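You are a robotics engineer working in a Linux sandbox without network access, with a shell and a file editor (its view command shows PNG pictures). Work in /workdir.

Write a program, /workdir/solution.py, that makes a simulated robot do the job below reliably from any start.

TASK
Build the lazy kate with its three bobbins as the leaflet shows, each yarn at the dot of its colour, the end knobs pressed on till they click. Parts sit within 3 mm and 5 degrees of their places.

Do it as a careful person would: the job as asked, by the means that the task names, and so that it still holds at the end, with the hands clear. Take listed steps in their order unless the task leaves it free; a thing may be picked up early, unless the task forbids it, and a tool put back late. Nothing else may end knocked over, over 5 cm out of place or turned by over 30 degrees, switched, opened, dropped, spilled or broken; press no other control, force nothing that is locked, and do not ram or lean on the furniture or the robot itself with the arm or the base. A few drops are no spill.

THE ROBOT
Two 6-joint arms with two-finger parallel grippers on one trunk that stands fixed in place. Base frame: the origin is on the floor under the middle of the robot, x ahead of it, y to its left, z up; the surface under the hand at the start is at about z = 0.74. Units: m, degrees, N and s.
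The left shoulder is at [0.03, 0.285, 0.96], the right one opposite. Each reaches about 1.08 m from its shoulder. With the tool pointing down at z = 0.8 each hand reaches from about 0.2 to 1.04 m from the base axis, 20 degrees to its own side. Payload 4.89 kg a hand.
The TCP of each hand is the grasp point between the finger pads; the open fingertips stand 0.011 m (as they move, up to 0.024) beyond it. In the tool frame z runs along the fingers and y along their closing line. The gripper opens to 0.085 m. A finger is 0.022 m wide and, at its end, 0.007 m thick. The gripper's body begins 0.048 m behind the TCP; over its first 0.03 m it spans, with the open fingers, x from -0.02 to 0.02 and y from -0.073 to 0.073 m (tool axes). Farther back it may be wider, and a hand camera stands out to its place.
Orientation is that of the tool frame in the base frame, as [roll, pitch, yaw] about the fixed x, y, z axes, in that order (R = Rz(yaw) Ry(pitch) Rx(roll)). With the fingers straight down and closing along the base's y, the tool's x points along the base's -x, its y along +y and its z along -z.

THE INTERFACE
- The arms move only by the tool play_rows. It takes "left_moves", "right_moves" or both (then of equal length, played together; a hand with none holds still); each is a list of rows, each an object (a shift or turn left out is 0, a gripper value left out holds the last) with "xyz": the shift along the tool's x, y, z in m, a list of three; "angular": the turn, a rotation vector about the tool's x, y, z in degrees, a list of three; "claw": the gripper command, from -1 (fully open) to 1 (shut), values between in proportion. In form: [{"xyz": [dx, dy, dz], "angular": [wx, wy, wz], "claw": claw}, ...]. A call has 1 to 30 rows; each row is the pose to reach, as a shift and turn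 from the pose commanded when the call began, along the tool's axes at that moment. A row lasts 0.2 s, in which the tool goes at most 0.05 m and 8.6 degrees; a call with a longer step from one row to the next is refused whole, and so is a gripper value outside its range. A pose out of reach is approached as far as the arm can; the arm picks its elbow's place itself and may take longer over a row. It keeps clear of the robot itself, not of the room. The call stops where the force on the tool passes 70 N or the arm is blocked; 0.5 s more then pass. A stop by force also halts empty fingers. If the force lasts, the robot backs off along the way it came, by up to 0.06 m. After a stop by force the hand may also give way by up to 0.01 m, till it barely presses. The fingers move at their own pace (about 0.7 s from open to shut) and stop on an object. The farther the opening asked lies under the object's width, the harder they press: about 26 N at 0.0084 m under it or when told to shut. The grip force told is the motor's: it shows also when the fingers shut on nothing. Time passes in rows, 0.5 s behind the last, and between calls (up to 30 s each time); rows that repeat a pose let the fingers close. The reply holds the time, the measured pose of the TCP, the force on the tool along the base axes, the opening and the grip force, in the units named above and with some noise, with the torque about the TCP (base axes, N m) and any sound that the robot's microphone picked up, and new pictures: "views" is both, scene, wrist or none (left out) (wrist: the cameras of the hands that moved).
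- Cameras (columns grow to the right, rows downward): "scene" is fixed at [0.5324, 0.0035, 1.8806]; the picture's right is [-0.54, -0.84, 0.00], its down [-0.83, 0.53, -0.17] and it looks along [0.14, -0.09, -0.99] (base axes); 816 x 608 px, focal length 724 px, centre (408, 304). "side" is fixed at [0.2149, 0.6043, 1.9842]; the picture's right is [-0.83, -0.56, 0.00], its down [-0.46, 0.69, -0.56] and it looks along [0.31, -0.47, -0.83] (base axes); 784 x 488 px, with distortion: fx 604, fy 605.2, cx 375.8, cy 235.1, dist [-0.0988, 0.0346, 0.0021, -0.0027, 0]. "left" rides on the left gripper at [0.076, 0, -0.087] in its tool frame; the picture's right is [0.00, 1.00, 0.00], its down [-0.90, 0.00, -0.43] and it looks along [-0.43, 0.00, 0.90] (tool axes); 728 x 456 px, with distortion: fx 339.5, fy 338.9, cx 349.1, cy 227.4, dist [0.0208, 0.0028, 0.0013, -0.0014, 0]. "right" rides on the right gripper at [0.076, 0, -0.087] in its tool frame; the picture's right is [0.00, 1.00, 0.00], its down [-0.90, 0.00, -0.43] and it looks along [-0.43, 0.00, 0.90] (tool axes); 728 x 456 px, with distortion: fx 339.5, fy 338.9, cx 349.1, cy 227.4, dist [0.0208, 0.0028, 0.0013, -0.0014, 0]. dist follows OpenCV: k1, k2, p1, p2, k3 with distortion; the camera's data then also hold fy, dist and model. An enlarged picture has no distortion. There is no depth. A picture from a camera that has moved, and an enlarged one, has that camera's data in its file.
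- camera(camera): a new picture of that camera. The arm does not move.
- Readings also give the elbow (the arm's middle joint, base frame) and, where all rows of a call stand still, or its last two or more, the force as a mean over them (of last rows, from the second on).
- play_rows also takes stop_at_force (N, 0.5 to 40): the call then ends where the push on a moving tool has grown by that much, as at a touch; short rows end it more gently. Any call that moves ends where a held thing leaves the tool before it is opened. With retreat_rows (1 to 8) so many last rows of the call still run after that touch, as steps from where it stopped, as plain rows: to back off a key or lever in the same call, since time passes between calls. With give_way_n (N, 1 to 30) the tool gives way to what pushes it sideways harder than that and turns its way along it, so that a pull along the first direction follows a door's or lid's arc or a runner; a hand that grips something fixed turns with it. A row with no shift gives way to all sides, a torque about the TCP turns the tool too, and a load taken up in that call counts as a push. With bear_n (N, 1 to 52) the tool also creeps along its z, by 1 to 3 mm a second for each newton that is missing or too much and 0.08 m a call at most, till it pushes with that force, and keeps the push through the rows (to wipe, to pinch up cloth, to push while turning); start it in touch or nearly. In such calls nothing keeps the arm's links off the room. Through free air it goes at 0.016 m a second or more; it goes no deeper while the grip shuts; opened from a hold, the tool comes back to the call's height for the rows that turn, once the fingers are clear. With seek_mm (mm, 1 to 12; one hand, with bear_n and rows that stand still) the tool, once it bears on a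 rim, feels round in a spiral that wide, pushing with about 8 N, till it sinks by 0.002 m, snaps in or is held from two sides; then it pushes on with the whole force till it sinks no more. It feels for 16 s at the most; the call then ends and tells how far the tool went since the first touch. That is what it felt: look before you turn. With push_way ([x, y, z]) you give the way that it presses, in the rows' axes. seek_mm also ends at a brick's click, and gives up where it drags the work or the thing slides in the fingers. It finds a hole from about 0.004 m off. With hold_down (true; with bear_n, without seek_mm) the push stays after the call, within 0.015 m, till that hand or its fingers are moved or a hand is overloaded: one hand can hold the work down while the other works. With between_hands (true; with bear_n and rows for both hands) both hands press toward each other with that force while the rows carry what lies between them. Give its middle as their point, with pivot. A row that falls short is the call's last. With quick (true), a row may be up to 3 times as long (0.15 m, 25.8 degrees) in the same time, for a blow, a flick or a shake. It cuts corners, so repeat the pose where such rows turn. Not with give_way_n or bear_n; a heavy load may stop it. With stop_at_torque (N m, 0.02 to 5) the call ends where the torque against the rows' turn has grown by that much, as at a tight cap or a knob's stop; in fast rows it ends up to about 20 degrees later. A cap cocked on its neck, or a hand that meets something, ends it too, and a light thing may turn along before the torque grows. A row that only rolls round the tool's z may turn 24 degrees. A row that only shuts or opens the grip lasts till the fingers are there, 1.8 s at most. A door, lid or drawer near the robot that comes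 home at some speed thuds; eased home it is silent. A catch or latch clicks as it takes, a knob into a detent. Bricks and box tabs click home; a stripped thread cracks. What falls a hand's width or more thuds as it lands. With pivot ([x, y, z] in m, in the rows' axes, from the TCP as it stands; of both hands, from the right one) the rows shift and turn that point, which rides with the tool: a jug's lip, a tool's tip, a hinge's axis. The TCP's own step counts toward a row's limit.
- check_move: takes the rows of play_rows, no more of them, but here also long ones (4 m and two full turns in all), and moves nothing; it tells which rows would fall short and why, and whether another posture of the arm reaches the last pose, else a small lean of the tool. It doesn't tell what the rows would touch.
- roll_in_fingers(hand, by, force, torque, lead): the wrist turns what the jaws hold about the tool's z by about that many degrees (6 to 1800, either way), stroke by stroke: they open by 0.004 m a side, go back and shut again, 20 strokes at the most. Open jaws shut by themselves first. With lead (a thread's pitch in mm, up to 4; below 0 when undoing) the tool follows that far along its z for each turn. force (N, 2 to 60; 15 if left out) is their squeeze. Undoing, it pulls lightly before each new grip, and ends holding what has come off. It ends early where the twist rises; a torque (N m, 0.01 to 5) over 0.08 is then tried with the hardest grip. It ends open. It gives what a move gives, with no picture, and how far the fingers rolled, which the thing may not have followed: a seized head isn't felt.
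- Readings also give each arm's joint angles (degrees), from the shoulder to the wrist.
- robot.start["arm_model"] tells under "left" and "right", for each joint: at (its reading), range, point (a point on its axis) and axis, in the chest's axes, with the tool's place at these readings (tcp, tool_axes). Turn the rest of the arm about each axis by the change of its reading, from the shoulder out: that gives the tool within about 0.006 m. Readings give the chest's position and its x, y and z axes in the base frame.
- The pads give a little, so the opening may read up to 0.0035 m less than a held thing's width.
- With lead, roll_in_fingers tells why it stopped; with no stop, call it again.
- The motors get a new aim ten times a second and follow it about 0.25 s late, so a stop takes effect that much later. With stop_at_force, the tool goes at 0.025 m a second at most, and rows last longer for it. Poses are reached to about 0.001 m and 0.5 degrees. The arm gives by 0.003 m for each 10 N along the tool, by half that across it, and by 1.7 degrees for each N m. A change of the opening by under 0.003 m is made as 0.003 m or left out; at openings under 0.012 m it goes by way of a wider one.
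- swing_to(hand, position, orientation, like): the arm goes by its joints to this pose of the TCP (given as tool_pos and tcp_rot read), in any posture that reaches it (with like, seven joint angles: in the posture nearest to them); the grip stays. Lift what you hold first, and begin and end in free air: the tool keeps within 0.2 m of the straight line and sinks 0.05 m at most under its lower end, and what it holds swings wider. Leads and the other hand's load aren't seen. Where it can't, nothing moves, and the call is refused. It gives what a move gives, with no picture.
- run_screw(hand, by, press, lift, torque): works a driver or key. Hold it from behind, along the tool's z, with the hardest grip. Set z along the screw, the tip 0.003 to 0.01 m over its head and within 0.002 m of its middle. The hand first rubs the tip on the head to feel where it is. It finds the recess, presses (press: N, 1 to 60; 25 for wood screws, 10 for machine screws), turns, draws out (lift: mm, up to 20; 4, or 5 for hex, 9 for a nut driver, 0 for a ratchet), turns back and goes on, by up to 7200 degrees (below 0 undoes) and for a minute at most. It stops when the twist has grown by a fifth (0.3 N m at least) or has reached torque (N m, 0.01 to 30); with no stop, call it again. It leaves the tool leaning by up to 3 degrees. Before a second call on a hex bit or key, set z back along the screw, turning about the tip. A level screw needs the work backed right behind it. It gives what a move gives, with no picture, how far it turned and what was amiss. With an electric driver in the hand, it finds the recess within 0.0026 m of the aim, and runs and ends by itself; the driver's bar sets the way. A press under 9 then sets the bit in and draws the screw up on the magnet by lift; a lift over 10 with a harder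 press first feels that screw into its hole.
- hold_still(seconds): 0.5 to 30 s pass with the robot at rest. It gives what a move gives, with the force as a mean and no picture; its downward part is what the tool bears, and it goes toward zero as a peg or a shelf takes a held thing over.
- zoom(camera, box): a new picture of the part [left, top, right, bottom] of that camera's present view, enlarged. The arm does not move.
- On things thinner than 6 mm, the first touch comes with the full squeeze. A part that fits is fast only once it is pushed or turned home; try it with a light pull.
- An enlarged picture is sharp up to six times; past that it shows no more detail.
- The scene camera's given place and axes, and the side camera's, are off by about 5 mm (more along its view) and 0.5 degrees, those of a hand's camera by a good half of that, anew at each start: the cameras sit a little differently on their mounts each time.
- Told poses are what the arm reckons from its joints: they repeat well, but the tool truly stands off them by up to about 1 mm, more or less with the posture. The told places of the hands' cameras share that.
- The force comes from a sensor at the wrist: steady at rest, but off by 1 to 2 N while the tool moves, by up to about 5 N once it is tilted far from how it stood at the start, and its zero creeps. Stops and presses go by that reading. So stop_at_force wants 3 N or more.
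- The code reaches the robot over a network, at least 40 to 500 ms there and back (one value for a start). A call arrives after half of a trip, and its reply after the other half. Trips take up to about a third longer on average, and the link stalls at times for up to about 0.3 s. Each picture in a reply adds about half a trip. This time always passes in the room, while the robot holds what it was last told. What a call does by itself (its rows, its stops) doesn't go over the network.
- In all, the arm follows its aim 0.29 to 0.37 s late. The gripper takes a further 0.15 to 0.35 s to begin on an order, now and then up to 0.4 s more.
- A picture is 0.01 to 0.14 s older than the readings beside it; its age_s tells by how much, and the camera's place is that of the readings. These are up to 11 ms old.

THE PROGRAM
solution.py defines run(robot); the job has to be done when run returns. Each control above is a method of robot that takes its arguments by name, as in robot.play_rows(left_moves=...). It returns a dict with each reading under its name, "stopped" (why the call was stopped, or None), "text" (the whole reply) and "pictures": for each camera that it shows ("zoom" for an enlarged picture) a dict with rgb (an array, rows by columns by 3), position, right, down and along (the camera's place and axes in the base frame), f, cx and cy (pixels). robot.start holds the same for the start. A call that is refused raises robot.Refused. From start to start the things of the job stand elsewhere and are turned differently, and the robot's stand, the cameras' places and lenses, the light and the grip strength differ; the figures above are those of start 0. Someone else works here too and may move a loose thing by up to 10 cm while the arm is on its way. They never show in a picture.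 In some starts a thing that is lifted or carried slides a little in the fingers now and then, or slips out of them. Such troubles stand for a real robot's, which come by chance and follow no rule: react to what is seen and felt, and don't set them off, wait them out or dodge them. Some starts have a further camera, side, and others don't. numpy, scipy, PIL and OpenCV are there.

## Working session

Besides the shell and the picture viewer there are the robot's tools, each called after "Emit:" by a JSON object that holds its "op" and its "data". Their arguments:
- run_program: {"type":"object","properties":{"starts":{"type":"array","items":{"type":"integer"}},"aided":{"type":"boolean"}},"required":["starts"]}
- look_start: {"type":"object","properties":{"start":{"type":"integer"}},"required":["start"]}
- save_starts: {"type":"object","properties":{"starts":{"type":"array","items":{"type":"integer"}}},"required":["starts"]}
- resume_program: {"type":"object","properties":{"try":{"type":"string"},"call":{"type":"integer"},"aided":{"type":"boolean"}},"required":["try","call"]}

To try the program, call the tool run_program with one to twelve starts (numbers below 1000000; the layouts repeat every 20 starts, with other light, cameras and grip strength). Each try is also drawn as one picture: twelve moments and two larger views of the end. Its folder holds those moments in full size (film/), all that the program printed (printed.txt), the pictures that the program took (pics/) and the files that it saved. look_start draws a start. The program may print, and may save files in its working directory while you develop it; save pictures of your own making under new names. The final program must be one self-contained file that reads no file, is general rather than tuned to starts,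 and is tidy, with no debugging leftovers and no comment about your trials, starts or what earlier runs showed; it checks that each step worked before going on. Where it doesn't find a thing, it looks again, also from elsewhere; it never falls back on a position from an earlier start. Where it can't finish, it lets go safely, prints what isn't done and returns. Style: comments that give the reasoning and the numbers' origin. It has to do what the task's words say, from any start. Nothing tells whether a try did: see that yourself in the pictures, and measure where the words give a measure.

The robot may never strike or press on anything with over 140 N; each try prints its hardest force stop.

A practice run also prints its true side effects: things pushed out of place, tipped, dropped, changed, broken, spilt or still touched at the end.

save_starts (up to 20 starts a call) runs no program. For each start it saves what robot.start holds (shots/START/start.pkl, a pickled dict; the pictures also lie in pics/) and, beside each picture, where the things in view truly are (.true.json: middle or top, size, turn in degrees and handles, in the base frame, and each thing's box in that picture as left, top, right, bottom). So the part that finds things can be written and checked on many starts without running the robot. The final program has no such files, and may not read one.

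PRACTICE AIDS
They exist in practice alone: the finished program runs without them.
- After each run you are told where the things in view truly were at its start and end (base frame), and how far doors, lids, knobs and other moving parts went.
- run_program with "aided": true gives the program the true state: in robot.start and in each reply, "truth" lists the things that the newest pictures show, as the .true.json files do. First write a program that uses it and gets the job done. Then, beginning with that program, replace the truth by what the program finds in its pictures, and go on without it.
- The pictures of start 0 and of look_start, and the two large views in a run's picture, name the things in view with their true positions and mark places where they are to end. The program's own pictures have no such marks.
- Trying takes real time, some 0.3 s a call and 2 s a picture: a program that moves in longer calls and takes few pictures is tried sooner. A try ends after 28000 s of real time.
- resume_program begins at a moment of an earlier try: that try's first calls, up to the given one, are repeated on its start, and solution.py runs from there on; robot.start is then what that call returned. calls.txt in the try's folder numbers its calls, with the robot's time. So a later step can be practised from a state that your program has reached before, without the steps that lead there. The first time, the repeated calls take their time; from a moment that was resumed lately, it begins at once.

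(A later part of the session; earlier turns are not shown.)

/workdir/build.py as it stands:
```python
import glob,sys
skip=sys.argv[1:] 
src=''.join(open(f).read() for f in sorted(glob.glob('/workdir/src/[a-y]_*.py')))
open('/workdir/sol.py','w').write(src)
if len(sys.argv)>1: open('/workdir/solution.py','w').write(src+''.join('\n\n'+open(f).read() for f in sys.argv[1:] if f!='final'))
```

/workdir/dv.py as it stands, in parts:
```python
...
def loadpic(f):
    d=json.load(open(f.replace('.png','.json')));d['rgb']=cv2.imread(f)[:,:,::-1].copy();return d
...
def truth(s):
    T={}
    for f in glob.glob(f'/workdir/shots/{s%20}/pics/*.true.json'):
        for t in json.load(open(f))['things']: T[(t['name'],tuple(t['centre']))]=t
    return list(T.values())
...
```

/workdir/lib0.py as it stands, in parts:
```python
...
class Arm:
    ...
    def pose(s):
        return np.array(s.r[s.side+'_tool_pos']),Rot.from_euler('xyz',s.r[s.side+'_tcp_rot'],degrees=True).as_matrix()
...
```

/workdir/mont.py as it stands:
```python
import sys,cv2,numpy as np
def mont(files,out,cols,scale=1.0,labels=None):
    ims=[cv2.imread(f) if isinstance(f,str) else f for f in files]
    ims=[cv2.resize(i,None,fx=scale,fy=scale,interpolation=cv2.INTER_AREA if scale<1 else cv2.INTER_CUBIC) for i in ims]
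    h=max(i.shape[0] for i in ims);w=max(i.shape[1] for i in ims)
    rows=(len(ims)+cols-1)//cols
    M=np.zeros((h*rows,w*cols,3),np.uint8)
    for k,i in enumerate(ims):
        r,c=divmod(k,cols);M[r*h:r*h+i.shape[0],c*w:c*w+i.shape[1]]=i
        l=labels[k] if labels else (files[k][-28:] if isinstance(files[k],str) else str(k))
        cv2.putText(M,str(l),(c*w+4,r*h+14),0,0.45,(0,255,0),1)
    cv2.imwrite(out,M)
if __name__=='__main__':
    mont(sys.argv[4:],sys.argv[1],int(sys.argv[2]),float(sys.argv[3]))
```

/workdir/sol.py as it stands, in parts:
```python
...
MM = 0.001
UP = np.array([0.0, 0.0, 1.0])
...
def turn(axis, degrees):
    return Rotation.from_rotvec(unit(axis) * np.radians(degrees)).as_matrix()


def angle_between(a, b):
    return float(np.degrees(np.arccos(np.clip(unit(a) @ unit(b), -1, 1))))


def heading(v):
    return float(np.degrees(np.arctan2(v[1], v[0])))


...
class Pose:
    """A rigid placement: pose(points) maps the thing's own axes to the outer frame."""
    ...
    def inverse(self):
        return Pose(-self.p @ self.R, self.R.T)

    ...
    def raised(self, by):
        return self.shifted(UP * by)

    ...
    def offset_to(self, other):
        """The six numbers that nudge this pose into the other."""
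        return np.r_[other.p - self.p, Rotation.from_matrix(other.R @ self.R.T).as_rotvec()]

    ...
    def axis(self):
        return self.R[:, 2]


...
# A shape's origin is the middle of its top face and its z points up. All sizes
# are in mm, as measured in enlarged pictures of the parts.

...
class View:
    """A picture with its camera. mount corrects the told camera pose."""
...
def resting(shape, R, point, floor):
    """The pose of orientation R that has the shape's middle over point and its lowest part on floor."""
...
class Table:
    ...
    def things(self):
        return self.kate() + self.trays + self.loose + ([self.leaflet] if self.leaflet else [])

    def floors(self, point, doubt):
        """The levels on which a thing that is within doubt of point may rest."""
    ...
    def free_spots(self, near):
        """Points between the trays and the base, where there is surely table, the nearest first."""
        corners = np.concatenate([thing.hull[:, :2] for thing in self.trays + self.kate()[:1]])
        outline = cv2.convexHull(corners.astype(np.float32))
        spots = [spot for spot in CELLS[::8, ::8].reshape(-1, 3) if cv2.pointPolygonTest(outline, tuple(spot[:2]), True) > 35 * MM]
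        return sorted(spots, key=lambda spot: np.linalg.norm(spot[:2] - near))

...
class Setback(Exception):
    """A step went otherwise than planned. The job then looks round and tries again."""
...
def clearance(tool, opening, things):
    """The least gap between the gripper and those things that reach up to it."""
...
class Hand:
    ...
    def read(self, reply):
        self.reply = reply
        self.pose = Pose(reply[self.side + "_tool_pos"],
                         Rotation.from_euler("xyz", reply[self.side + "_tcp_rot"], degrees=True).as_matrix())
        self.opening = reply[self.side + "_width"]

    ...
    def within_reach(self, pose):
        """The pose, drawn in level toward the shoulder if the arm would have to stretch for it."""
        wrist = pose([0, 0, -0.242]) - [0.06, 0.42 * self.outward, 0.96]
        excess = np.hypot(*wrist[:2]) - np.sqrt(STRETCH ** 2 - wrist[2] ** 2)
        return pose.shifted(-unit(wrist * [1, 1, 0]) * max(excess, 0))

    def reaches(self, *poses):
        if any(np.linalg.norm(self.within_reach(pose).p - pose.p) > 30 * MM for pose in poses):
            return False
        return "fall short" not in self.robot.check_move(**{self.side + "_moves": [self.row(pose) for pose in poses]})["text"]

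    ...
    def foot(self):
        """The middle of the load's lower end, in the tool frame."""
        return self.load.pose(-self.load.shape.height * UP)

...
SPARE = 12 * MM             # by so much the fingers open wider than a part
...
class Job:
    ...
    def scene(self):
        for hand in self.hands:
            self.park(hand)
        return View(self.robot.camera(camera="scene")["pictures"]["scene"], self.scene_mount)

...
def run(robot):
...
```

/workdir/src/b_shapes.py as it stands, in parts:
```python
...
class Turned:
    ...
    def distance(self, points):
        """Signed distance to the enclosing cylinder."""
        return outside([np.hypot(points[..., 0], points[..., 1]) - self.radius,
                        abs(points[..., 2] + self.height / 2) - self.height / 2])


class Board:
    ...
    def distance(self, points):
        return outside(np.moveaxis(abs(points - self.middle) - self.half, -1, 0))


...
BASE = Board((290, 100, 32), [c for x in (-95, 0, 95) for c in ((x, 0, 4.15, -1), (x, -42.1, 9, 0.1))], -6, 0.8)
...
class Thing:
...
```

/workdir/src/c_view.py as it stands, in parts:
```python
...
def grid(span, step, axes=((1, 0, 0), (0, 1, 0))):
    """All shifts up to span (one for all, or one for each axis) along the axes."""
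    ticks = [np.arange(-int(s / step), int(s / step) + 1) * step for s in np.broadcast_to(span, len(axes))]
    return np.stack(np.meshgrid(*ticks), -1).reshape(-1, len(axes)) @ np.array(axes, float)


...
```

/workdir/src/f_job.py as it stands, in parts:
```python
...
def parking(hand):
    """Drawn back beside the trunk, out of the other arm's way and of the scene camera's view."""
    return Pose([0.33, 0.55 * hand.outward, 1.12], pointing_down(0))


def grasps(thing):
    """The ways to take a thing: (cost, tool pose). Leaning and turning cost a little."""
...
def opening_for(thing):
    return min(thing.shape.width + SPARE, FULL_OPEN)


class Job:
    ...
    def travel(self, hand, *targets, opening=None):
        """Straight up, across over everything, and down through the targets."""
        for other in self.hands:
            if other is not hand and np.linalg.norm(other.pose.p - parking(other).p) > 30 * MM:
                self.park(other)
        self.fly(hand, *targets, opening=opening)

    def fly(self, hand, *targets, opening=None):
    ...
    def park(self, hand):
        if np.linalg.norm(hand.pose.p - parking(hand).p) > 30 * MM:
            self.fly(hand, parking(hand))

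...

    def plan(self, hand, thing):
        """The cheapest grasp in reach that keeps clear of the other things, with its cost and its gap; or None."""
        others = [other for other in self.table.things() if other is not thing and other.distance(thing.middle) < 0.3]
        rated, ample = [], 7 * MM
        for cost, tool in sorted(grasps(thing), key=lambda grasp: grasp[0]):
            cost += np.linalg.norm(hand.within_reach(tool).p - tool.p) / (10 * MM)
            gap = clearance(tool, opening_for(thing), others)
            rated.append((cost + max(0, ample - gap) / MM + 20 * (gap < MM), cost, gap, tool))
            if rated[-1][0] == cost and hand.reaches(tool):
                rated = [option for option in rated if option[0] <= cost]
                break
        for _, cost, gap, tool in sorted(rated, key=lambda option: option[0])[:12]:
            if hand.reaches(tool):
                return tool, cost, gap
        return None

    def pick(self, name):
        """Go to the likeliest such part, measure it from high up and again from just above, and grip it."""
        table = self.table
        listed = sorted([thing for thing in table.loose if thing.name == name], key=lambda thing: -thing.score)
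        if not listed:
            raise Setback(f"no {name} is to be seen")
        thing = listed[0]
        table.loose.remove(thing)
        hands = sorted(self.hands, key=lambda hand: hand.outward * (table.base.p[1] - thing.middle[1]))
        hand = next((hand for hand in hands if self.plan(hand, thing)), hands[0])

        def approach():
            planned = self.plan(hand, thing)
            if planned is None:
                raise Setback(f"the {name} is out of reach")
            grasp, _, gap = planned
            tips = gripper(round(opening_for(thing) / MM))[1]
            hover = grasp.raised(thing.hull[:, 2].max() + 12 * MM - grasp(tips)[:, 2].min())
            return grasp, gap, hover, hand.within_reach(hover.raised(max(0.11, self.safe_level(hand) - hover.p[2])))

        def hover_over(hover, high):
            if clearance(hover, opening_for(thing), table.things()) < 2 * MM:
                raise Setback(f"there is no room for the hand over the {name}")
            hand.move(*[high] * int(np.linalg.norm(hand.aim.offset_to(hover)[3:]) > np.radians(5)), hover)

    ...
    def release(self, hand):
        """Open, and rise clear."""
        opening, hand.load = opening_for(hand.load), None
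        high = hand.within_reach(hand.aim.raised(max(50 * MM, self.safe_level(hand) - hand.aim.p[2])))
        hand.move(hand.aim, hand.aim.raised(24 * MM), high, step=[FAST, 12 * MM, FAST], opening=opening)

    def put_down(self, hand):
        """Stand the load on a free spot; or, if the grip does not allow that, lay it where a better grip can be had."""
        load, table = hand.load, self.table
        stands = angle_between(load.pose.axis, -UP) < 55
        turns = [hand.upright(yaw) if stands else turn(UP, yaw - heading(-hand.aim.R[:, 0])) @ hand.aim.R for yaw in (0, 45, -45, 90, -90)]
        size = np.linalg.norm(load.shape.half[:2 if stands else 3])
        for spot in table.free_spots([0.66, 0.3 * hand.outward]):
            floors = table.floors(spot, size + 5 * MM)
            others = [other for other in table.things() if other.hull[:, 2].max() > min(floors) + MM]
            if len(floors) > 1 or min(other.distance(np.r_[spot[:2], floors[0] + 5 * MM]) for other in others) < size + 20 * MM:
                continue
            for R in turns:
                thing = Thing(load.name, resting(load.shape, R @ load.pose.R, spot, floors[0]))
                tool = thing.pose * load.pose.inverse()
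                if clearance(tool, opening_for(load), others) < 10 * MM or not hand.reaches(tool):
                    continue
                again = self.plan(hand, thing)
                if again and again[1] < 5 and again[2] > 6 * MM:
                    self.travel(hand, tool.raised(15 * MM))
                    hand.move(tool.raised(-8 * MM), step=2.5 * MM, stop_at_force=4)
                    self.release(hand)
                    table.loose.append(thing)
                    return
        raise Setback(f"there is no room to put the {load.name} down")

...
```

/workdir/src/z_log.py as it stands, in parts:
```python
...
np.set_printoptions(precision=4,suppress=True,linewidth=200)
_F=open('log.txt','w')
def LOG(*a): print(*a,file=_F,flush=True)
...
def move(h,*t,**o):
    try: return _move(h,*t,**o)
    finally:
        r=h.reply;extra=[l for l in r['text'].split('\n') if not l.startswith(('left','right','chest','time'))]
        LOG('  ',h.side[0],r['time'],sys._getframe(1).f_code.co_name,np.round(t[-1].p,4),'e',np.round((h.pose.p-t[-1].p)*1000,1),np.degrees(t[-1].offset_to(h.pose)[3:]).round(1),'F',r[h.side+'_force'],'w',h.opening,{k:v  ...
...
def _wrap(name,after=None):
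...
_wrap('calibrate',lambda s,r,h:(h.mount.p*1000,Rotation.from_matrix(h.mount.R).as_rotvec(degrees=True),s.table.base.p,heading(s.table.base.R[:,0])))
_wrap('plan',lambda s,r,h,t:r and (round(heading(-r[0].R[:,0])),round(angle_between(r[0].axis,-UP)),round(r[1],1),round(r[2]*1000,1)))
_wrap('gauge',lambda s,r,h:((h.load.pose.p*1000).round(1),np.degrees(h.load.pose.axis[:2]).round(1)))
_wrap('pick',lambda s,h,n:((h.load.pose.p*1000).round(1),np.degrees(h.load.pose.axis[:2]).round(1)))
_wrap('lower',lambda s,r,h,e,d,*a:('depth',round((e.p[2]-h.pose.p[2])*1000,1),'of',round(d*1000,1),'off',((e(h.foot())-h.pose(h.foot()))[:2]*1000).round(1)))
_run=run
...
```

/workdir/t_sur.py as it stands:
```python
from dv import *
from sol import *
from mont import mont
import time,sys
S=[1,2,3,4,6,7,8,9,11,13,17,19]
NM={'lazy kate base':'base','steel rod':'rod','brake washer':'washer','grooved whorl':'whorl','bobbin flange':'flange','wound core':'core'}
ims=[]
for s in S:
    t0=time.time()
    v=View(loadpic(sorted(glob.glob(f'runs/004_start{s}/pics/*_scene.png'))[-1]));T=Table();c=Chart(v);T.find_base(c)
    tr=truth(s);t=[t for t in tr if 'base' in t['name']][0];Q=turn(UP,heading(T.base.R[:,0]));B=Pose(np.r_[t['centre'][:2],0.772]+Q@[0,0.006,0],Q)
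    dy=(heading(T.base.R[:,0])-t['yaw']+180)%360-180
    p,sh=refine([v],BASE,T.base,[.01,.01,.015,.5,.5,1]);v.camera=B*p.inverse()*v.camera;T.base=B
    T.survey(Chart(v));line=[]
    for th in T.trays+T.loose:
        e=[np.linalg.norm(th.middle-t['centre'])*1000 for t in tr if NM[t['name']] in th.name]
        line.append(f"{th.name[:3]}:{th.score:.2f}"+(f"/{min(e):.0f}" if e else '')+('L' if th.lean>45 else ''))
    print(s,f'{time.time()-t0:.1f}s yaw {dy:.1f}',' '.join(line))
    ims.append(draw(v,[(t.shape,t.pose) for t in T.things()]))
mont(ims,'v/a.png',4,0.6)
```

```bash
cd /workdir && sed -i 's/th.lean>45/th.lies/' t_sur.py && cat > t_mock.py <<'E'
from dv import *
import sys,os
os.makedirs('/tmp/mock',exist_ok=True)
src=open('sol.py').read();S=int(sys.argv[1])
start=pickle.load(open(f'shots/{S}/start.pkl','rb'));scene=loadpic(sorted(glob.glob(f'runs/004_start{S}/pics/*_scene.png'))[-1]);tr=truth(S)
exec(src)
class Robot:
    class Refused(Exception):pass
    def __init__(s):
        s.start=start;s.r={k:v for k,v in start.items() if k!='pictures'};s.r['text']='heard: snap';s.r['stopped']=None;s.t=0
    def play_rows(s,**k):
        side='left' if 'left_moves' in k else 'right';rows=k[side+'_moves'];assert 0<len(rows)<=30
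        P=Pose(s.r[side+'_tool_pos'],Rotation.from_euler('xyz',s.r[side+'_tcp_rot'],degrees=True).as_matrix());last=P
        for r in rows:
            Q=P*Pose(r['xyz'],Rotation.from_rotvec(r['angular'],degrees=True).as_matrix());d=last.offset_to(Q);assert np.linalg.norm(d[:3])<=.05 and np.degrees(np.linalg.norm(d[3:]))<=8.6;last=Q
            if 'claw' in r:
                w=(1-r['claw'])/2*.085;s.r[side+'_width']=w if w>0 else max(0,s.r[side+'_width']-SPARE)
        s.t+=len(rows)*.2+1;s.r['time']=round(s.t,1)
        s.r[side+'_tool_pos']=Q.p;s.r[side+'_tcp_rot']=Rotation.from_matrix(Q.R).as_euler('xyz',degrees=True);return dict(s.r)
    def check_move(s,**k): return {'text':'ok'}
    def camera(s,camera): return {'pictures':{camera:scene if camera=='scene' else start['pictures'][camera]}}
    def zoom(s,camera,box): return {'pictures':{'zoom':start['pictures'][camera]}}
real=fit
def fit(views,shape,poses,shifts,step,doubt):
    poses=list(poses)
    if views[0].size[0]==scene['rgb'].shape[1] and views[0].camera.p[2]>1.5: return real(views,shape,poses,shifts,step,doubt)
    return poses[len(poses)//2],0.6
def cal(s,h):
    t=[t for t in tr if 'base' in t['name']][0];Q=turn(UP,heading(s.table.base.R[:,0]));s.table.base=Pose(np.r_[t['centre'][:2],0.772]+Q@[0,0.006,0],Q)
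    return [View(scene)]
Job.calibrate=cal
Job.locate=lambda s,v,t,span:t
os.chdir('/tmp/mock');exec(open('/workdir/src/z_log.py').read().replace("'log.txt'",f"'log{S}.txt'"))
R=Robot();run(R);print(S,R.t)
E
for s in 1 9; do timeout 300 python t_mock.py $s 2>&1 | tail -8; done; grep -v "^    fit" /tmp/mock/log1.txt | cut -c1-200 | head -60
```

```text
Setback: the dots' colours are unclear
Setback: the dots' colours are unclear
Setback: the dots' colours are unclear
Setback: the dots' colours are unclear
Setback: the dots' colours are unclear
Setback: the dots' colours are unclear
Not done: 6 attempts failed []
1 6.2
The lazy kate is built.
9 513.8000000000001
   l 2.8 fly [0.33 0.55 1.12] e [0. 0. 0.] [ 0. -0. -0.] F [0.0, 0.0, 0.0] w 0.0852 {'opening': None} ['heard: snap']
   r 6.2 fly [ 0.33 -0.55  1.12] e [ 0. -0.  0.] [ 0. -0. -0.] F [0.0, 0.0, 0.0] w 0.0852 {'opening': None} ['heard: snap']
    calibrate (array([0., 0., 0.]), array([0., 0., 0.]), array([0.6384, 0.0905, 0.772 ]), -156.61031010877846)
    calibrate (array([0., 0., 0.]), array([0., 0., 0.]), array([0.6384, 0.0905, 0.772 ]), -156.61031010877846)
!! prepare the dots' colours are unclear
    calibrate (array([0., 0., 0.]), array([0., 0., 0.]), array([0.6384, 0.0905, 0.772 ]), -156.61031010877846)
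    calibrate (array([0., 0., 0.]), array([0., 0., 0.]), array([0.6384, 0.0905, 0.772 ]), -156.61031010877846)
!! prepare the dots' colours are unclear
    calibrate (array([0., 0., 0.]), array([0., 0., 0.]), array([0.6384, 0.0905, 0.772 ]), -156.61031010877846)
    calibrate (array([0., 0., 0.]), array([0., 0., 0.]), array([0.6384, 0.0905, 0.772 ]), -156.61031010877846)
!! prepare the dots' colours are unclear
    calibrate (array([0., 0., 0.]), array([0., 0., 0.]), array([0.6384, 0.0905, 0.772 ]), -156.61031010877846)
    calibrate (array([0., 0., 0.]), array([0., 0., 0.]), array([0.6384, 0.0905, 0.772 ]), -156.61031010877846)
!! prepare the dots' colours are unclear
    calibrate (array([0., 0., 0.]), array([0., 0., 0.]), array([0.6384, 0.0905, 0.772 ]), -156.61031010877846)
    calibrate (array([0., 0., 0.]), array([0., 0., 0.]), array([0.6384, 0.0905, 0.772 ]), -156.61031010877846)
!! prepare the dots' colours are unclear
    calibrate (array([0., 0., 0.]), array([0., 0., 0.]), array([0.6384, 0.0905, 0.772 ]), -156.61031010877846)
    calibrate (array([0., 0., 0.]), array([0., 0., 0.]), array([0.6384, 0.0905, 0.772 ]), -156.61031010877846)
!! prepare the dots' colours are unclear
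```

```bash
cd /workdir && python - <<'E'
s=open('t_mock.py').read()
s=s.replace("Q=turn(UP,heading(s.table.base.R[:,0]));s.table.base=Pose(np.r_[t['centre'][:2],0.772]+Q@[0,0.006,0],Q)","Q=turn(UP,t['yaw']);s.table.base=Pose(np.r_[t['centre'][:2],0.772]+Q@[0,0.006,0],Q)")
open('t_mock.py','w').write(s)
E
for s in 1 2 3 4 6 7 8 9 11 13 17 19; do timeout 300 python t_mock.py $s 2>&1 | tail -3;  awk '/^== add/{printf "\n%s", $3 $4} /^== put_down/{printf " PUT"} /^    plan/{p=$0} /^    pick/{sub(/ *plan /,"",p); printf " %s", p}' /tmp/mock/log$s.txt | tr -d "'[" | tr '\n' ' ' | sed 's/np.float64//g' | cut -c1-900; echo; done
```

```text
Setback: the dots' colours are unclear
Not done: 6 attempts failed []
1 6.2

Setback: the dots' colours are unclear
Not done: 6 attempts failed []
2 6.4

The lazy kate is built.
3 462.0000000000001
 rod,0] (0, 0, (0.0), (34.0)) rod,1] (0, 0, (0.0), (43.4)) rod,2] (0, 0, (0.0), (76.4)) washer,0] (0, 0, (0.0), (20.5)) washer,1] (0, 0, (0.0), (20.8)) washer,2] (0, 0, (0.0), (20.4)) whorl,0] (0, 0, (0.0), (36.0)) whorl,1] (0, 0, (0.0), (36.1)) whorl,2] (0, 0, (0.0), (33.5)) redcore, (0, 0, (0.0), (25.7)) yellowcore, (0, 0, (0.0), (62.7)) bluecore, (0, 0, (0.0), (114.2)) flange,0] (0, 0, (0.0), (10.2)) flange,1] (0, 0, (0.0), (10.1)) flange,2] (0, 0, (0.0), (210.6)) bar,1] (1, 0, (0.0), (11.8)) knob,0] (0, 0, (0.0), (50.1)) knob,1] (0, 0, (0.0), (49.7)) knob,2] (0, 0, (0.0), (233.4))

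The lazy kate is built.
4 468.00000000000006
 rod,0] (0, 0, (0.0), (30.8)) rod,1] (0, 0, (0.0), (30.8)) rod,2] (0, 0, (0.0), (72.9)) washer,0] (0, 0, (0.0), (25.2)) washer,1] (0, 0, (0.0), (21.2)) washer,2] (0, 0, (0.0), (22.0)) whorl,0] (0, 0, (0.0), (9.8)) whorl,1] (0, 0, (0.0), (18.3)) whorl,2] (0, 0, (0.0), (54.6)) redcore, (0, 0, (0.0), (18.0)) yellowcore, (0, 0, (0.0), (124.3)) bluecore, (0, 0, (0.0), (122.0)) flange,0] (0, 0, (0.0), (32.3)) flange,1] (0, 0, (0.0), (23.6)) flange,2] (0, 0, (0.0), (77.3)) bar,1] (16, 0, (0.3), (14.0)) knob,0] (0, 0, (0.0), (46.4)) knob,1] (0, 0, (0.0), (43.8)) knob,2] (0, 0, (0.0), 1000.0)

The lazy kate is built.
6 506.80000000000007
 rod,0] (0, 0, (0.0), (31.2)) rod,1] (0, 0, (0.0), (31.2)) rod,2] (0, 0, (0.0), (72.5)) washer,0] (0, 0, (0.0), (23.1)) washer,1] (0, 0, (0.0), (25.6)) washer,2] (0, 0, (0.0), (23.2)) whorl,0] (0, 0, (0.0), (10.0)) whorl,1] (0, 0, (0.0), (49.2)) whorl,2] (0, 0, (0.0), (86.2)) redcore, (0, 0, (0.0), (57.6)) bluecore, (0, 0, (0.0), (108.7)) yellowcore, (1, 0, (6.0), (47.6)) PUT (0, 45, (0.0), (19.0)) PUT (0, 0, (0.0), (284.6)) flange,0] (40, 0, (0.7), (12.3)) flange,1] (0, 0, (0.0), (103.0)) flange,2] (0, 0, (0.0), (82.6)) bar,1] (15, 0, (0.2), (11.7)) knob,0] (0, 0, (0.0), (45.2)) knob,1] (0, 0, (0.0), (109.3)) knob,2] (0, 0, (0.0), 1000.0)

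The lazy kate is built.
7 464.80000000000007
 rod,0] (0, 0, (0.0), (32.7)) rod,1] (0, 0, (0.0), (32.7)) rod,2] (0, 0, (0.0), (74.5)) washer,0] (0, 0, (0.0), (17.4)) washer,1] (0, 0, (0.0), (18.1)) washer,2] (0, 0, (0.0), (17.9)) whorl,0] (0, 0, (0.0), (12.1)) whorl,1] (0, 0, (0.0), (42.8)) whorl,2] (0, 0, (0.0), (89.7)) redcore, (0, 0, (0.0), (17.9)) yellowcore, (0, 0, (0.0), (50.7)) bluecore, (0, 0, (0.0), (113.7)) flange,0] (0, 0, (0.0), (23.1)) flange,1] (0, 0, (0.0), (29.1)) flange,2] (0, 0, (0.0), (176.0)) bar,1] (-7, 0, (0.1), (11.2)) knob,0] (0, 0, (0.0), (47.4)) knob,1] (0, 0, (0.0), (47.6)) knob,2] (0, 0, (0.0), 1000.0)

The lazy kate is built.
8 522.0000000000001
 rod,0] (0, 0, (0.0), (33.8)) rod,1] (0, 0, (0.0), (33.8)) rod,2] (0, 0, (0.0), (76.5)) washer,0] (0, 0, (0.0), (20.1)) washer,1] (0, 0, (0.0), (19.9)) washer,2] (0, 0, (0.0), (20.3)) whorl,0] (0, 0, (0.0), (9.7)) whorl,1] (0, 0, (0.0), (9.7)) whorl,2] (0, 0, (0.0), (55.4)) redcore, (0, 0, (0.0), (20.1)) bluecore, (0, 0, (0.0), (50.5)) yellowcore, (-2, 0, (6.0), (47.9)) PUT (-90, 0, (6.5), (21.5)) PUT (0, 45, (0.0), (14.7)) flange,0] (0, 0, (0.0), (9.8)) flange,1] (0, 0, (0.0), (37.8)) flange,2] (0, 0, (0.0), (193.0)) bar,1] (2, 0, (0.0), (12.7)) knob,0] (0, 0, (0.0), (49.5)) knob,1] (0, 0, (0.0), (114.9)) knob,2] (0, 0, (0.0), (158.3))

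The lazy kate is built.
9 513.6
 rod,0] (0, 0, (0.0), (32.2)) rod,1] (0, 0, (0.0), (64.8)) rod,2] (0, 0, (0.0), (71.9)) washer,0] (0, 0, (0.0), (23.9)) washer,1] (0, 0, (0.0), (23.6)) washer,2] (0, 0, (0.0), (23.6)) whorl,0] (0, 0, (0.0), (10.3)) whorl,1] (0, 0, (0.0), (36.5)) whorl,2] (0, 0, (0.0), (89.8)) redcore, (0, 0, (0.0), (51.5)) yellowcore, (0, 0, (0.0), (156.0)) bluecore, (94, 0, (6.0), (17.8)) PUT (-45, 45, (0.0), (16.6)) PUT (0, 0, (0.0), (149.9)) flange,0] (0, 0, (0.0), (10.1)) flange,1] (0, 0, (0.0), (10.3)) flange,2] (0, 0, (0.0), (216.2)) bar,1] (9, 0, (0.2), (11.9)) knob,0] (0, 0, (0.0), (47.1)) knob,1] (0, 0, (0.0), (46.9)) knob,2] (0, 0, (0.0), (222.6))

Setback: the dots' colours are unclear
Not done: 6 attempts failed []
11 6.2

Setback: the dots' colours are unclear
Not done: 6 attempts failed []
13 6.4

Setback: the dots' colours are unclear
Not done: 6 attempts failed []
17 6.4

Setback: the dots' colours are unclear
Not done: 6 attempts failed []
19 6.4
```

```bash
cd /workdir && awk '/yellow core., [012]/,/flange., 0/' /tmp/mock/log8.txt | grep -v "^    fit" | cut -c1-110 | awk '!(/plan/ && seen[$0]++)' | head -70
```

```text
== add ['yellow core', 1]
    plan (-2, 0, np.float64(6.0), np.float64(47.9))
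   r 259.6 fly [ 0.9282 -0.4461  0.9537] e [ 0.  0. -0.] [ 0. -0. -0.] F [0.0, 0.0, 0.0] w 0.05440000000000000
   r 261.6 hover_over [ 0.9497 -0.4467  0.8144] e [ 0.  0. -0.] [ 0. -0. -0.] F [0.0, 0.0, 0.0] w 0.0544000000
   r 264.6 pick [ 0.9497 -0.4467  0.7691] e [ 0.  0. -0.] [ 0. -0. -0.] F [0.0, 0.0, 0.0] w 0.0544000000000000
   r 266.0 pick [ 0.9497 -0.4467  0.7691] e [ 0.  0. -0.] [ 0. -0. -0.] F [0.0, 0.0, 0.0] w 0.0424000000000000
    pick (array([-35. ,  -0. ,   7.9]), array([-57.3,   0. ]))
== put_down []
    plan (0, 0, np.float64(6.0), np.float64(21.8))
    plan (45, 0, np.float64(6.0), np.float64(24.1))
    plan (-45, 0, np.float64(6.0), np.float64(18.8))
    plan (90, 0, np.float64(6.0), np.float64(18.2))
    plan (-90, 0, np.float64(6.0), np.float64(18.2))
    plan (0, 0, np.float64(6.0), np.float64(23.2))
    plan (45, 0, np.float64(6.0), np.float64(26.8))
    plan (-45, 0, np.float64(6.0), np.float64(19.9))
    plan (90, 0, np.float64(6.0), np.float64(18.7))
    plan (-90, 0, np.float64(6.0), np.float64(18.7))
    plan (0, 0, np.float64(6.0), np.float64(34.5))
    plan (45, 0, np.float64(6.0), np.float64(29.5))
    plan (-45, 0, np.float64(6.0), np.float64(21.6))
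    plan (90, 0, np.float64(6.0), np.float64(19.9))
    plan (-90, 45, np.float64(0.0), np.float64(2.8))
    plan (0, 0, np.float64(6.5), np.float64(24.3))
    plan (45, 0, np.float64(6.5), np.float64(32.3))
    plan (-45, 0, np.float64(6.5), np.float64(23.6))
    plan (90, 0, np.float64(6.5), np.float64(21.5))
    plan (-90, 45, np.float64(0.0), np.float64(6.1))
   r 272.0 fly [ 0.86   -0.      0.7841] e [ 0. -0. -0.] [-0. -0. -0.] F [0.0, 0.0, 0.0] w 0.04240000000000001
   r 275.0 put_down [ 0.86   -0.      0.7611] e [ 0. -0. -0.] [-0. -0. -0.] F [0.0, 0.0, 0.0] w 0.042400000000
   r 277.8 release [ 0.8291 -0.0162  0.9537] e [ 0. -0. -0.] [-0. -0. -0.] F [0.0, 0.0, 0.0] w 0.0544000000000
    plan (-90, 0, np.float64(6.5), np.float64(21.5))
   r 282.4 fly [ 0.33 -0.55  1.12] e [0. 0. 0.] [-0. -0.  0.] F [0.0, 0.0, 0.0] w 0.054400000000000004 {'openi
   l 287.0 fly [0.8291 0.0162 0.9537] e [-0. -0.  0.] [ 0. -0. -0.] F [0.0, 0.0, 0.0] w 0.054400000000000004 {
   l 289.0 hover_over [ 0.86   -0.      0.8144] e [-0. -0.  0.] [ 0. -0. -0.] F [0.0, 0.0, 0.0] w 0.0544000000
   l 292.0 pick [ 0.86   -0.      0.7691] e [-0. -0.  0.] [ 0. -0. -0.] F [0.0, 0.0, 0.0] w 0.0544000000000000
   l 293.4 pick [ 0.86   -0.      0.7691] e [-0. -0.  0.] [ 0. -0. -0.] F [0.0, 0.0, 0.0] w 0.0424000000000000
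    pick (array([-35. ,   0. ,   7.9]), array([-57.3,   0. ]))
== put_down []
    plan (0, 45, np.float64(0.0), np.float64(14.7))
   l 299.4 fly [0.7    0.18   0.8121] e [-0.  0.  0.] [-0. -0. -0.] F [0.0, 0.0, 0.0] w 0.04240000000000001 {'
   l 302.4 put_down [0.7    0.18   0.7891] e [-0.  0.  0.] [-0. -0. -0.] F [0.0, 0.0, 0.0] w 0.042400000000000
   l 305.2 release [0.7    0.18   0.9537] e [-0.  0.  0.] [-0. -0. -0.] F [0.0, 0.0, 0.0] w 0.0544000000000000
   l 307.6 fly [0.7186 0.18   0.9543] e [-0.  0.  0.] [-0.  0.  0.] F [0.0, 0.0, 0.0] w 0.054400000000000004 {
   l 309.4 hover_over [0.7186 0.18   0.8443] e [0. 0. 0.] [-0.  0.  0.] F [0.0, 0.0, 0.0] w 0.0544000000000000
   l 312.4 pick [0.7186 0.18   0.7948] e [0. 0. 0.] [-0.  0.  0.] F [0.0, 0.0, 0.0] w 0.054400000000000004 {'s
   l 313.8 pick [0.7186 0.18   0.7948] e [0. 0. 0.] [-0.  0.  0.] F [0.0, 0.0, 0.0] w 0.04240000000000001 {'op
    pick (array([-15.6,  -0. ,  -7.6]), array([-40.5,  -0. ]))
   l 318.8 fly [ 0.7636 -0.0627  0.9866] e [ 0. -0.  0.] [-0.  0.  0.] F [0.0, 0.0, 0.0] w 0.04240000000000001
    gauge (array([-15.6,   0. ,  -7.6]), array([-40.5,   0. ]))
   l 320.6 lower [ 0.7286 -0.0627  0.9686] e [0. 0. 0.] [-0. -0.  0.] F [0.0, 0.0, 0.0] w 0.04240000000000001 
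   l 327.6 lower [ 0.7286 -0.0627  0.8476] e [ 0. -0.  0.] [-0. -0.  0.] F [0.0, 0.0, 0.0] w 0.042400000000000
    lower ('depth', np.float64(109.0), 'of', np.float64(109.0), 'off', array([-0.,  0.]))
   l 330.0 release [ 0.7286 -0.0627  0.9537] e [ 0. -0.  0.] [-0. -0.  0.] F [0.0, 0.0, 0.0] w 0.0544000000000
== add ['flange', 0]
```

```bash
cd /workdir && python - <<'E'
s=open('src/f_job.py').read()
a=s.index("    def plan(self, hand, thing):");b=s.index("    def pick(self, name):")
s=s[:a]+'''    def options(self, hand, thing):
        """The grasps as (rating, gap to other things, tool pose), the best first. Tight gaps and a stretched arm count against them."""
        others = [other for other in self.table.things() if other.distance(thing.middle) < 0.25]
        rated = []
        for cost, tool in sorted(grasps(thing), key=lambda grasp: grasp[0]):
            if rated and cost > min(option[0] for option in rated) + 3.1:
                break
            gap = clearance(tool, opening_for(thing), others)
            stretch = np.linalg.norm(hand.within_reach(tool).p - tool.p)
            rated.append((cost + stretch / (5 * MM) + max(0, 7 - gap / MM) + 10 * (gap < MM), gap, tool))
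        return sorted(rated, key=lambda option: option[0]) or [(np.inf, 0, None)]

'''+s[b:]
s=s.replace('''        hands = sorted(self.hands, key=lambda hand: hand.outward * (table.base.p[1] - thing.middle[1]))
        hand = next((hand for hand in hands if self.plan(hand, thing)), hands[0])

        def approach():
            planned = self.plan(hand, thing)
            if planned is None:
                raise Setback(f"the {name} is out of reach")
            grasp, _, gap = planned
''','''        hand = min(self.hands, key=lambda hand: self.options(hand, thing)[0][0] - 5 * hand.outward * (thing.middle - table.base.p)[1])
        self.make_way(hand)

        def approach():
            _, gap, grasp = next((option for option in self.options(hand, thing) if hand.reaches(option[2])), (0, 0, None))
            if grasp is None:
                raise Setback(f"the {name} is out of reach")
''')
s=s.replace(" or [(np.inf, 0, None)]","")
s=s.replace('''        for other in self.hands:
            if other is not hand and np.linalg.norm(other.pose.p - parking(other).p) > 30 * MM:
                self.park(other)
        self.fly(hand, *targets, opening=opening)
''','''        self.make_way(hand)
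        self.fly(hand, *targets, opening=opening)

    def make_way(self, hand):
        self.park(self.left if hand is self.right else self.right)
''')
a=s.index("        size = np.linalg.norm(load.shape.half");b=s.index('        raise Setback(f"there is no room to put')
s=s[:a]+'''        for spot, R in itertools.product(table.free_spots([0.68, 0.3 * hand.outward]), turns):
            floor = table.floors(spot, 0)[0]
            thing = Thing(load.name, resting(load.shape, R @ load.pose.R, spot, floor))
            others = [other for other in table.things() if other.hull[:, 2].max() > floor + 2 * MM]
            if table.floors(spot, 8 * MM + np.abs(thing.hull - spot)[:, :2].max()) != [floor] or min(other.distance(thing.hull).min() for other in others) < 18 * MM:
                continue
            tool = thing.pose * load.pose.inverse()
            if clearance(tool, opening_for(load), others) > 8 * MM and self.options(hand, thing)[0][0] < 2 and hand.reaches(tool):
                self.travel(hand, tool.raised(15 * MM))
                hand.move(tool.raised(-8 * MM), step=2.5 * MM, stop_at_force=4)
                self.release(hand)
                table.loose.append(thing)
                return
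'''+s[b:]
open('src/f_job.py','w').write(s)
s=open('src/z_log.py').read()
a=s.index("_wrap('plan'");b=s.index("_wrap('gauge'")
s=s[:a]+"_wrap('options',lambda s,r,h,t:f'{h.side} yaw {heading(-r[0][2].R[:,0]):.0f} lean {angle_between(r[0][2].axis,-UP):.0f} rating {r[0][0]:.1f} gap {r[0][1]*1000:.1f}')\n"+s[b:]
s=s.replace("('depth',round((e.p[2]-h.pose.p[2])*1000,1),'of',round(d*1000,1),'off',((e(h.foot())-h.pose(h.foot()))[:2]*1000).round(1))","f'depth {(e.p[2]-h.pose.p[2])*1000:.1f} of {d*1000:.1f} off {((e(h.foot())-h.pose(h.foot()))[:2]*1000).round(1)}'")
s=s.replace("((h.load.pose.p*1000).round(1),np.degrees(h.load.pose.axis[:2]).round(1))","f'{(h.load.pose.p*1000).round(1)} {np.degrees(h.load.pose.axis[:2]).round(1)}'")
open('src/z_log.py','w').write(s)
s=open('t_mock.py').read()
s=s.replace("    return [View(scene)]","    v=View(scene);p,_=real([v],BASE,[s.table.base],grid(.024,.002),.002,[.01,.01,.015,.5,.5,1]);v.camera=s.table.base*p.inverse()*v.camera\n    return [v]")
s=s.replace("print(S,R.t)","print(S,R.t,time.process_time())")
open('t_mock.py','w').write(s)
E
python build.py src/z_log.py
for s in 1 2 6 8 9 11 13 17 19; do timeout 300 python t_mock.py $s 2>&1 | tail -2;  awk '/^== add/{printf "\n%s", substr($3,3,2)} /^== put_down/{printf " PUT"} /^    options/{p=substr($2,1,1) $4 "/" $6 "/" $10} /^    pick/{printf " %s", p} / put_down .0/{printf "@%s,%s",$5,$6}' /tmp/mock/log$s.txt | tr '\n' ' ' | cut -c1-900; echo; done
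```

```text
The lazy kate is built.
1 504.6000000000001 6.308646033
 ro l-0/0/31.0 ro l-0/0/31.0 ro l-0/0/72.7 wa l-0/0/23.0 wa l-0/0/27.2 wa l-0/0/22.9 wh r20/0/10.9 wh r-0/0/70.7 wh r-0/0/43.9 re r30/0/10.0 bl r-0/0/164.8 ye r1/0/46.2 PUT r-0/45/50.4 PUT r-0/0/219.9 fl r-0/0/10.0 fl r-0/0/109.9 fl r-0/0/118.0 ba l15/0/11.8 kn l-0/0/45.4 kn l-0/0/44.6 kn l-0/0/192.5

The lazy kate is built.
2 469.2000000000001 5.981103559
 ro l-0/0/33.9 ro l-0/0/33.9 ro l-0/0/74.2 wa l-0/0/19.3 wa l-0/0/19.0 wa l-0/0/19.0 wh r-0/0/8.7 wh r-0/0/18.5 wh r-0/0/80.3 re r-40/0/8.6 ye r-0/0/112.5 bl r-0/0/100.4 fl r-0/0/32.1 fl r-0/0/57.6 fl r-0/0/1000.0 ba l-1/0/12.3 kn l-0/0/50.2 kn l-0/0/50.1 kn l-0/0/126.6

The lazy kate is built.
6 507.20000000000005 5.977487921
 ro l-0/0/31.2 ro l-0/0/31.2 ro l-0/0/72.5 wa l-0/0/23.1 wa l-0/0/25.6 wa l-0/0/23.2 wh r-0/0/10.0 wh r-0/0/49.2 wh r-0/0/86.2 re r-0/0/57.6 bl r-0/0/108.7 ye r1/0/47.6 PUT r45/45/6.7 PUT r-0/0/1000.0 fl r40/0/12.3 fl r-0/0/103.0 fl r-0/0/82.6 ba l15/0/11.7 kn l-0/0/45.2 kn l-0/0/109.3 kn l-0/0/1000.0

The lazy kate is built.
8 506.20000000000005 7.062967272
 ro l-0/0/33.8 ro l-0/0/33.8 ro l-0/0/76.5 wa l-0/0/20.1 wa l-0/0/19.9 wa l-0/0/20.3 wh r-0/0/9.7 wh r-0/0/9.7 wh r-0/0/55.4 re r-0/0/20.1 bl r-0/0/50.5 ye r-2/0/47.9 PUT r0/45/19.8 PUT r-0/0/65.9 fl r-0/0/9.8 fl r-0/0/37.8 fl r-0/0/193.0 ba l2/0/12.7 kn l-0/0/49.5 kn l-0/0/114.9 kn l-0/0/158.3

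The lazy kate is built.
9 513.4000000000001 5.788625572
 ro l-0/0/32.2 ro l-0/0/64.8 ro l-0/0/71.9 wa l-0/0/23.9 wa l-0/0/23.6 wa l-0/0/23.6 wh r-0/0/10.3 wh r-0/0/36.5 wh r-0/0/89.8 re r-0/0/51.5 ye r-0/0/156.0 bl r94/0/17.8 PUT r-45/45/7.6 PUT r-0/0/157.8 fl r-0/0/10.1 fl r-0/0/10.3 fl r-0/0/1000.0 ba l9/0/11.9 kn l-0/0/47.1 kn l-0/0/46.9 kn l-0/0/1000.0

The lazy kate is built.
11 470.40000000000015 6.438810955
 ro l-0/0/33.4 ro l-0/0/33.4 ro l-0/0/76.6 wa l-0/0/18.6 wa l-0/0/18.4 wa l-0/0/18.7 wh r-0/0/10.3 wh r-0/0/34.3 wh r-0/0/55.2 re r-30/0/11.0 ye r-0/0/73.3 bl r-0/0/90.7 fl r-0/0/10.5 fl r-0/0/10.4 fl r-0/0/187.1 ba l-4/0/11.3 kn l-0/0/48.5 kn l-0/0/113.8 kn l-0/0/158.1

The lazy kate is built.
13 507.20000000000005 6.248685856
 ro l-0/0/32.8 ro l-0/0/32.8 ro l-0/0/77.4 wa l-0/0/22.1 wa l-0/0/21.4 wa l-0/0/21.7 wh r-0/0/21.3 wh r-0/0/34.0 wh r-0/0/41.0 re r-0/0/64.8 ye r-0/0/144.7 bl r94/20/11.2 PUT r45/45/25.8 PUT r-0/0/130.2 fl r-0/0/10.4 fl r-0/0/10.4 fl r-0/0/1000.0 ba l6/0/12.7 kn l-0/0/47.2 kn l-0/0/112.6 kn l-0/0/202.1

The lazy kate is built.
17 465.6 6.375713536
 ro l-0/0/30.3 ro l-0/0/30.3 ro l-0/0/83.0 wa l-0/0/17.6 wa l-0/0/17.5 wa l-0/0/17.2 wh r20/0/8.4 wh r-0/0/52.1 wh r-0/0/63.7 re r-0/0/30.6 ye r-0/0/93.0 bl r-0/0/56.1 fl r-0/0/9.4 fl r-0/0/9.5 fl r-0/0/1000.0 ba l-18/0/12.4 kn l-0/0/43.6 kn l-0/0/44.1 kn l-0/0/1000.0

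The lazy kate is built.
19 465.6 6.976029009
 ro l-0/0/33.7 ro l-0/0/33.7 ro l-0/0/73.0 wa l-0/0/20.4 wa l-0/0/20.4 wa l-0/0/20.2 wh r-0/0/10.3 wh r-0/0/55.5 wh r20/0/2.0 re r-0/0/18.0 ye r-0/0/120.9 bl r-0/0/55.2 fl r20/0/11.2 fl r-0/0/10.2 fl r-0/0/167.9 ba l2/0/11.0 kn l-0/0/48.9 kn l-0/0/93.0 kn l-0/0/172.1
```

```bash
cd /workdir && echo "ATTEMPTS=3" >> src/z_log.py && python build.py src/z_log.py
```

```text
(no output)
```

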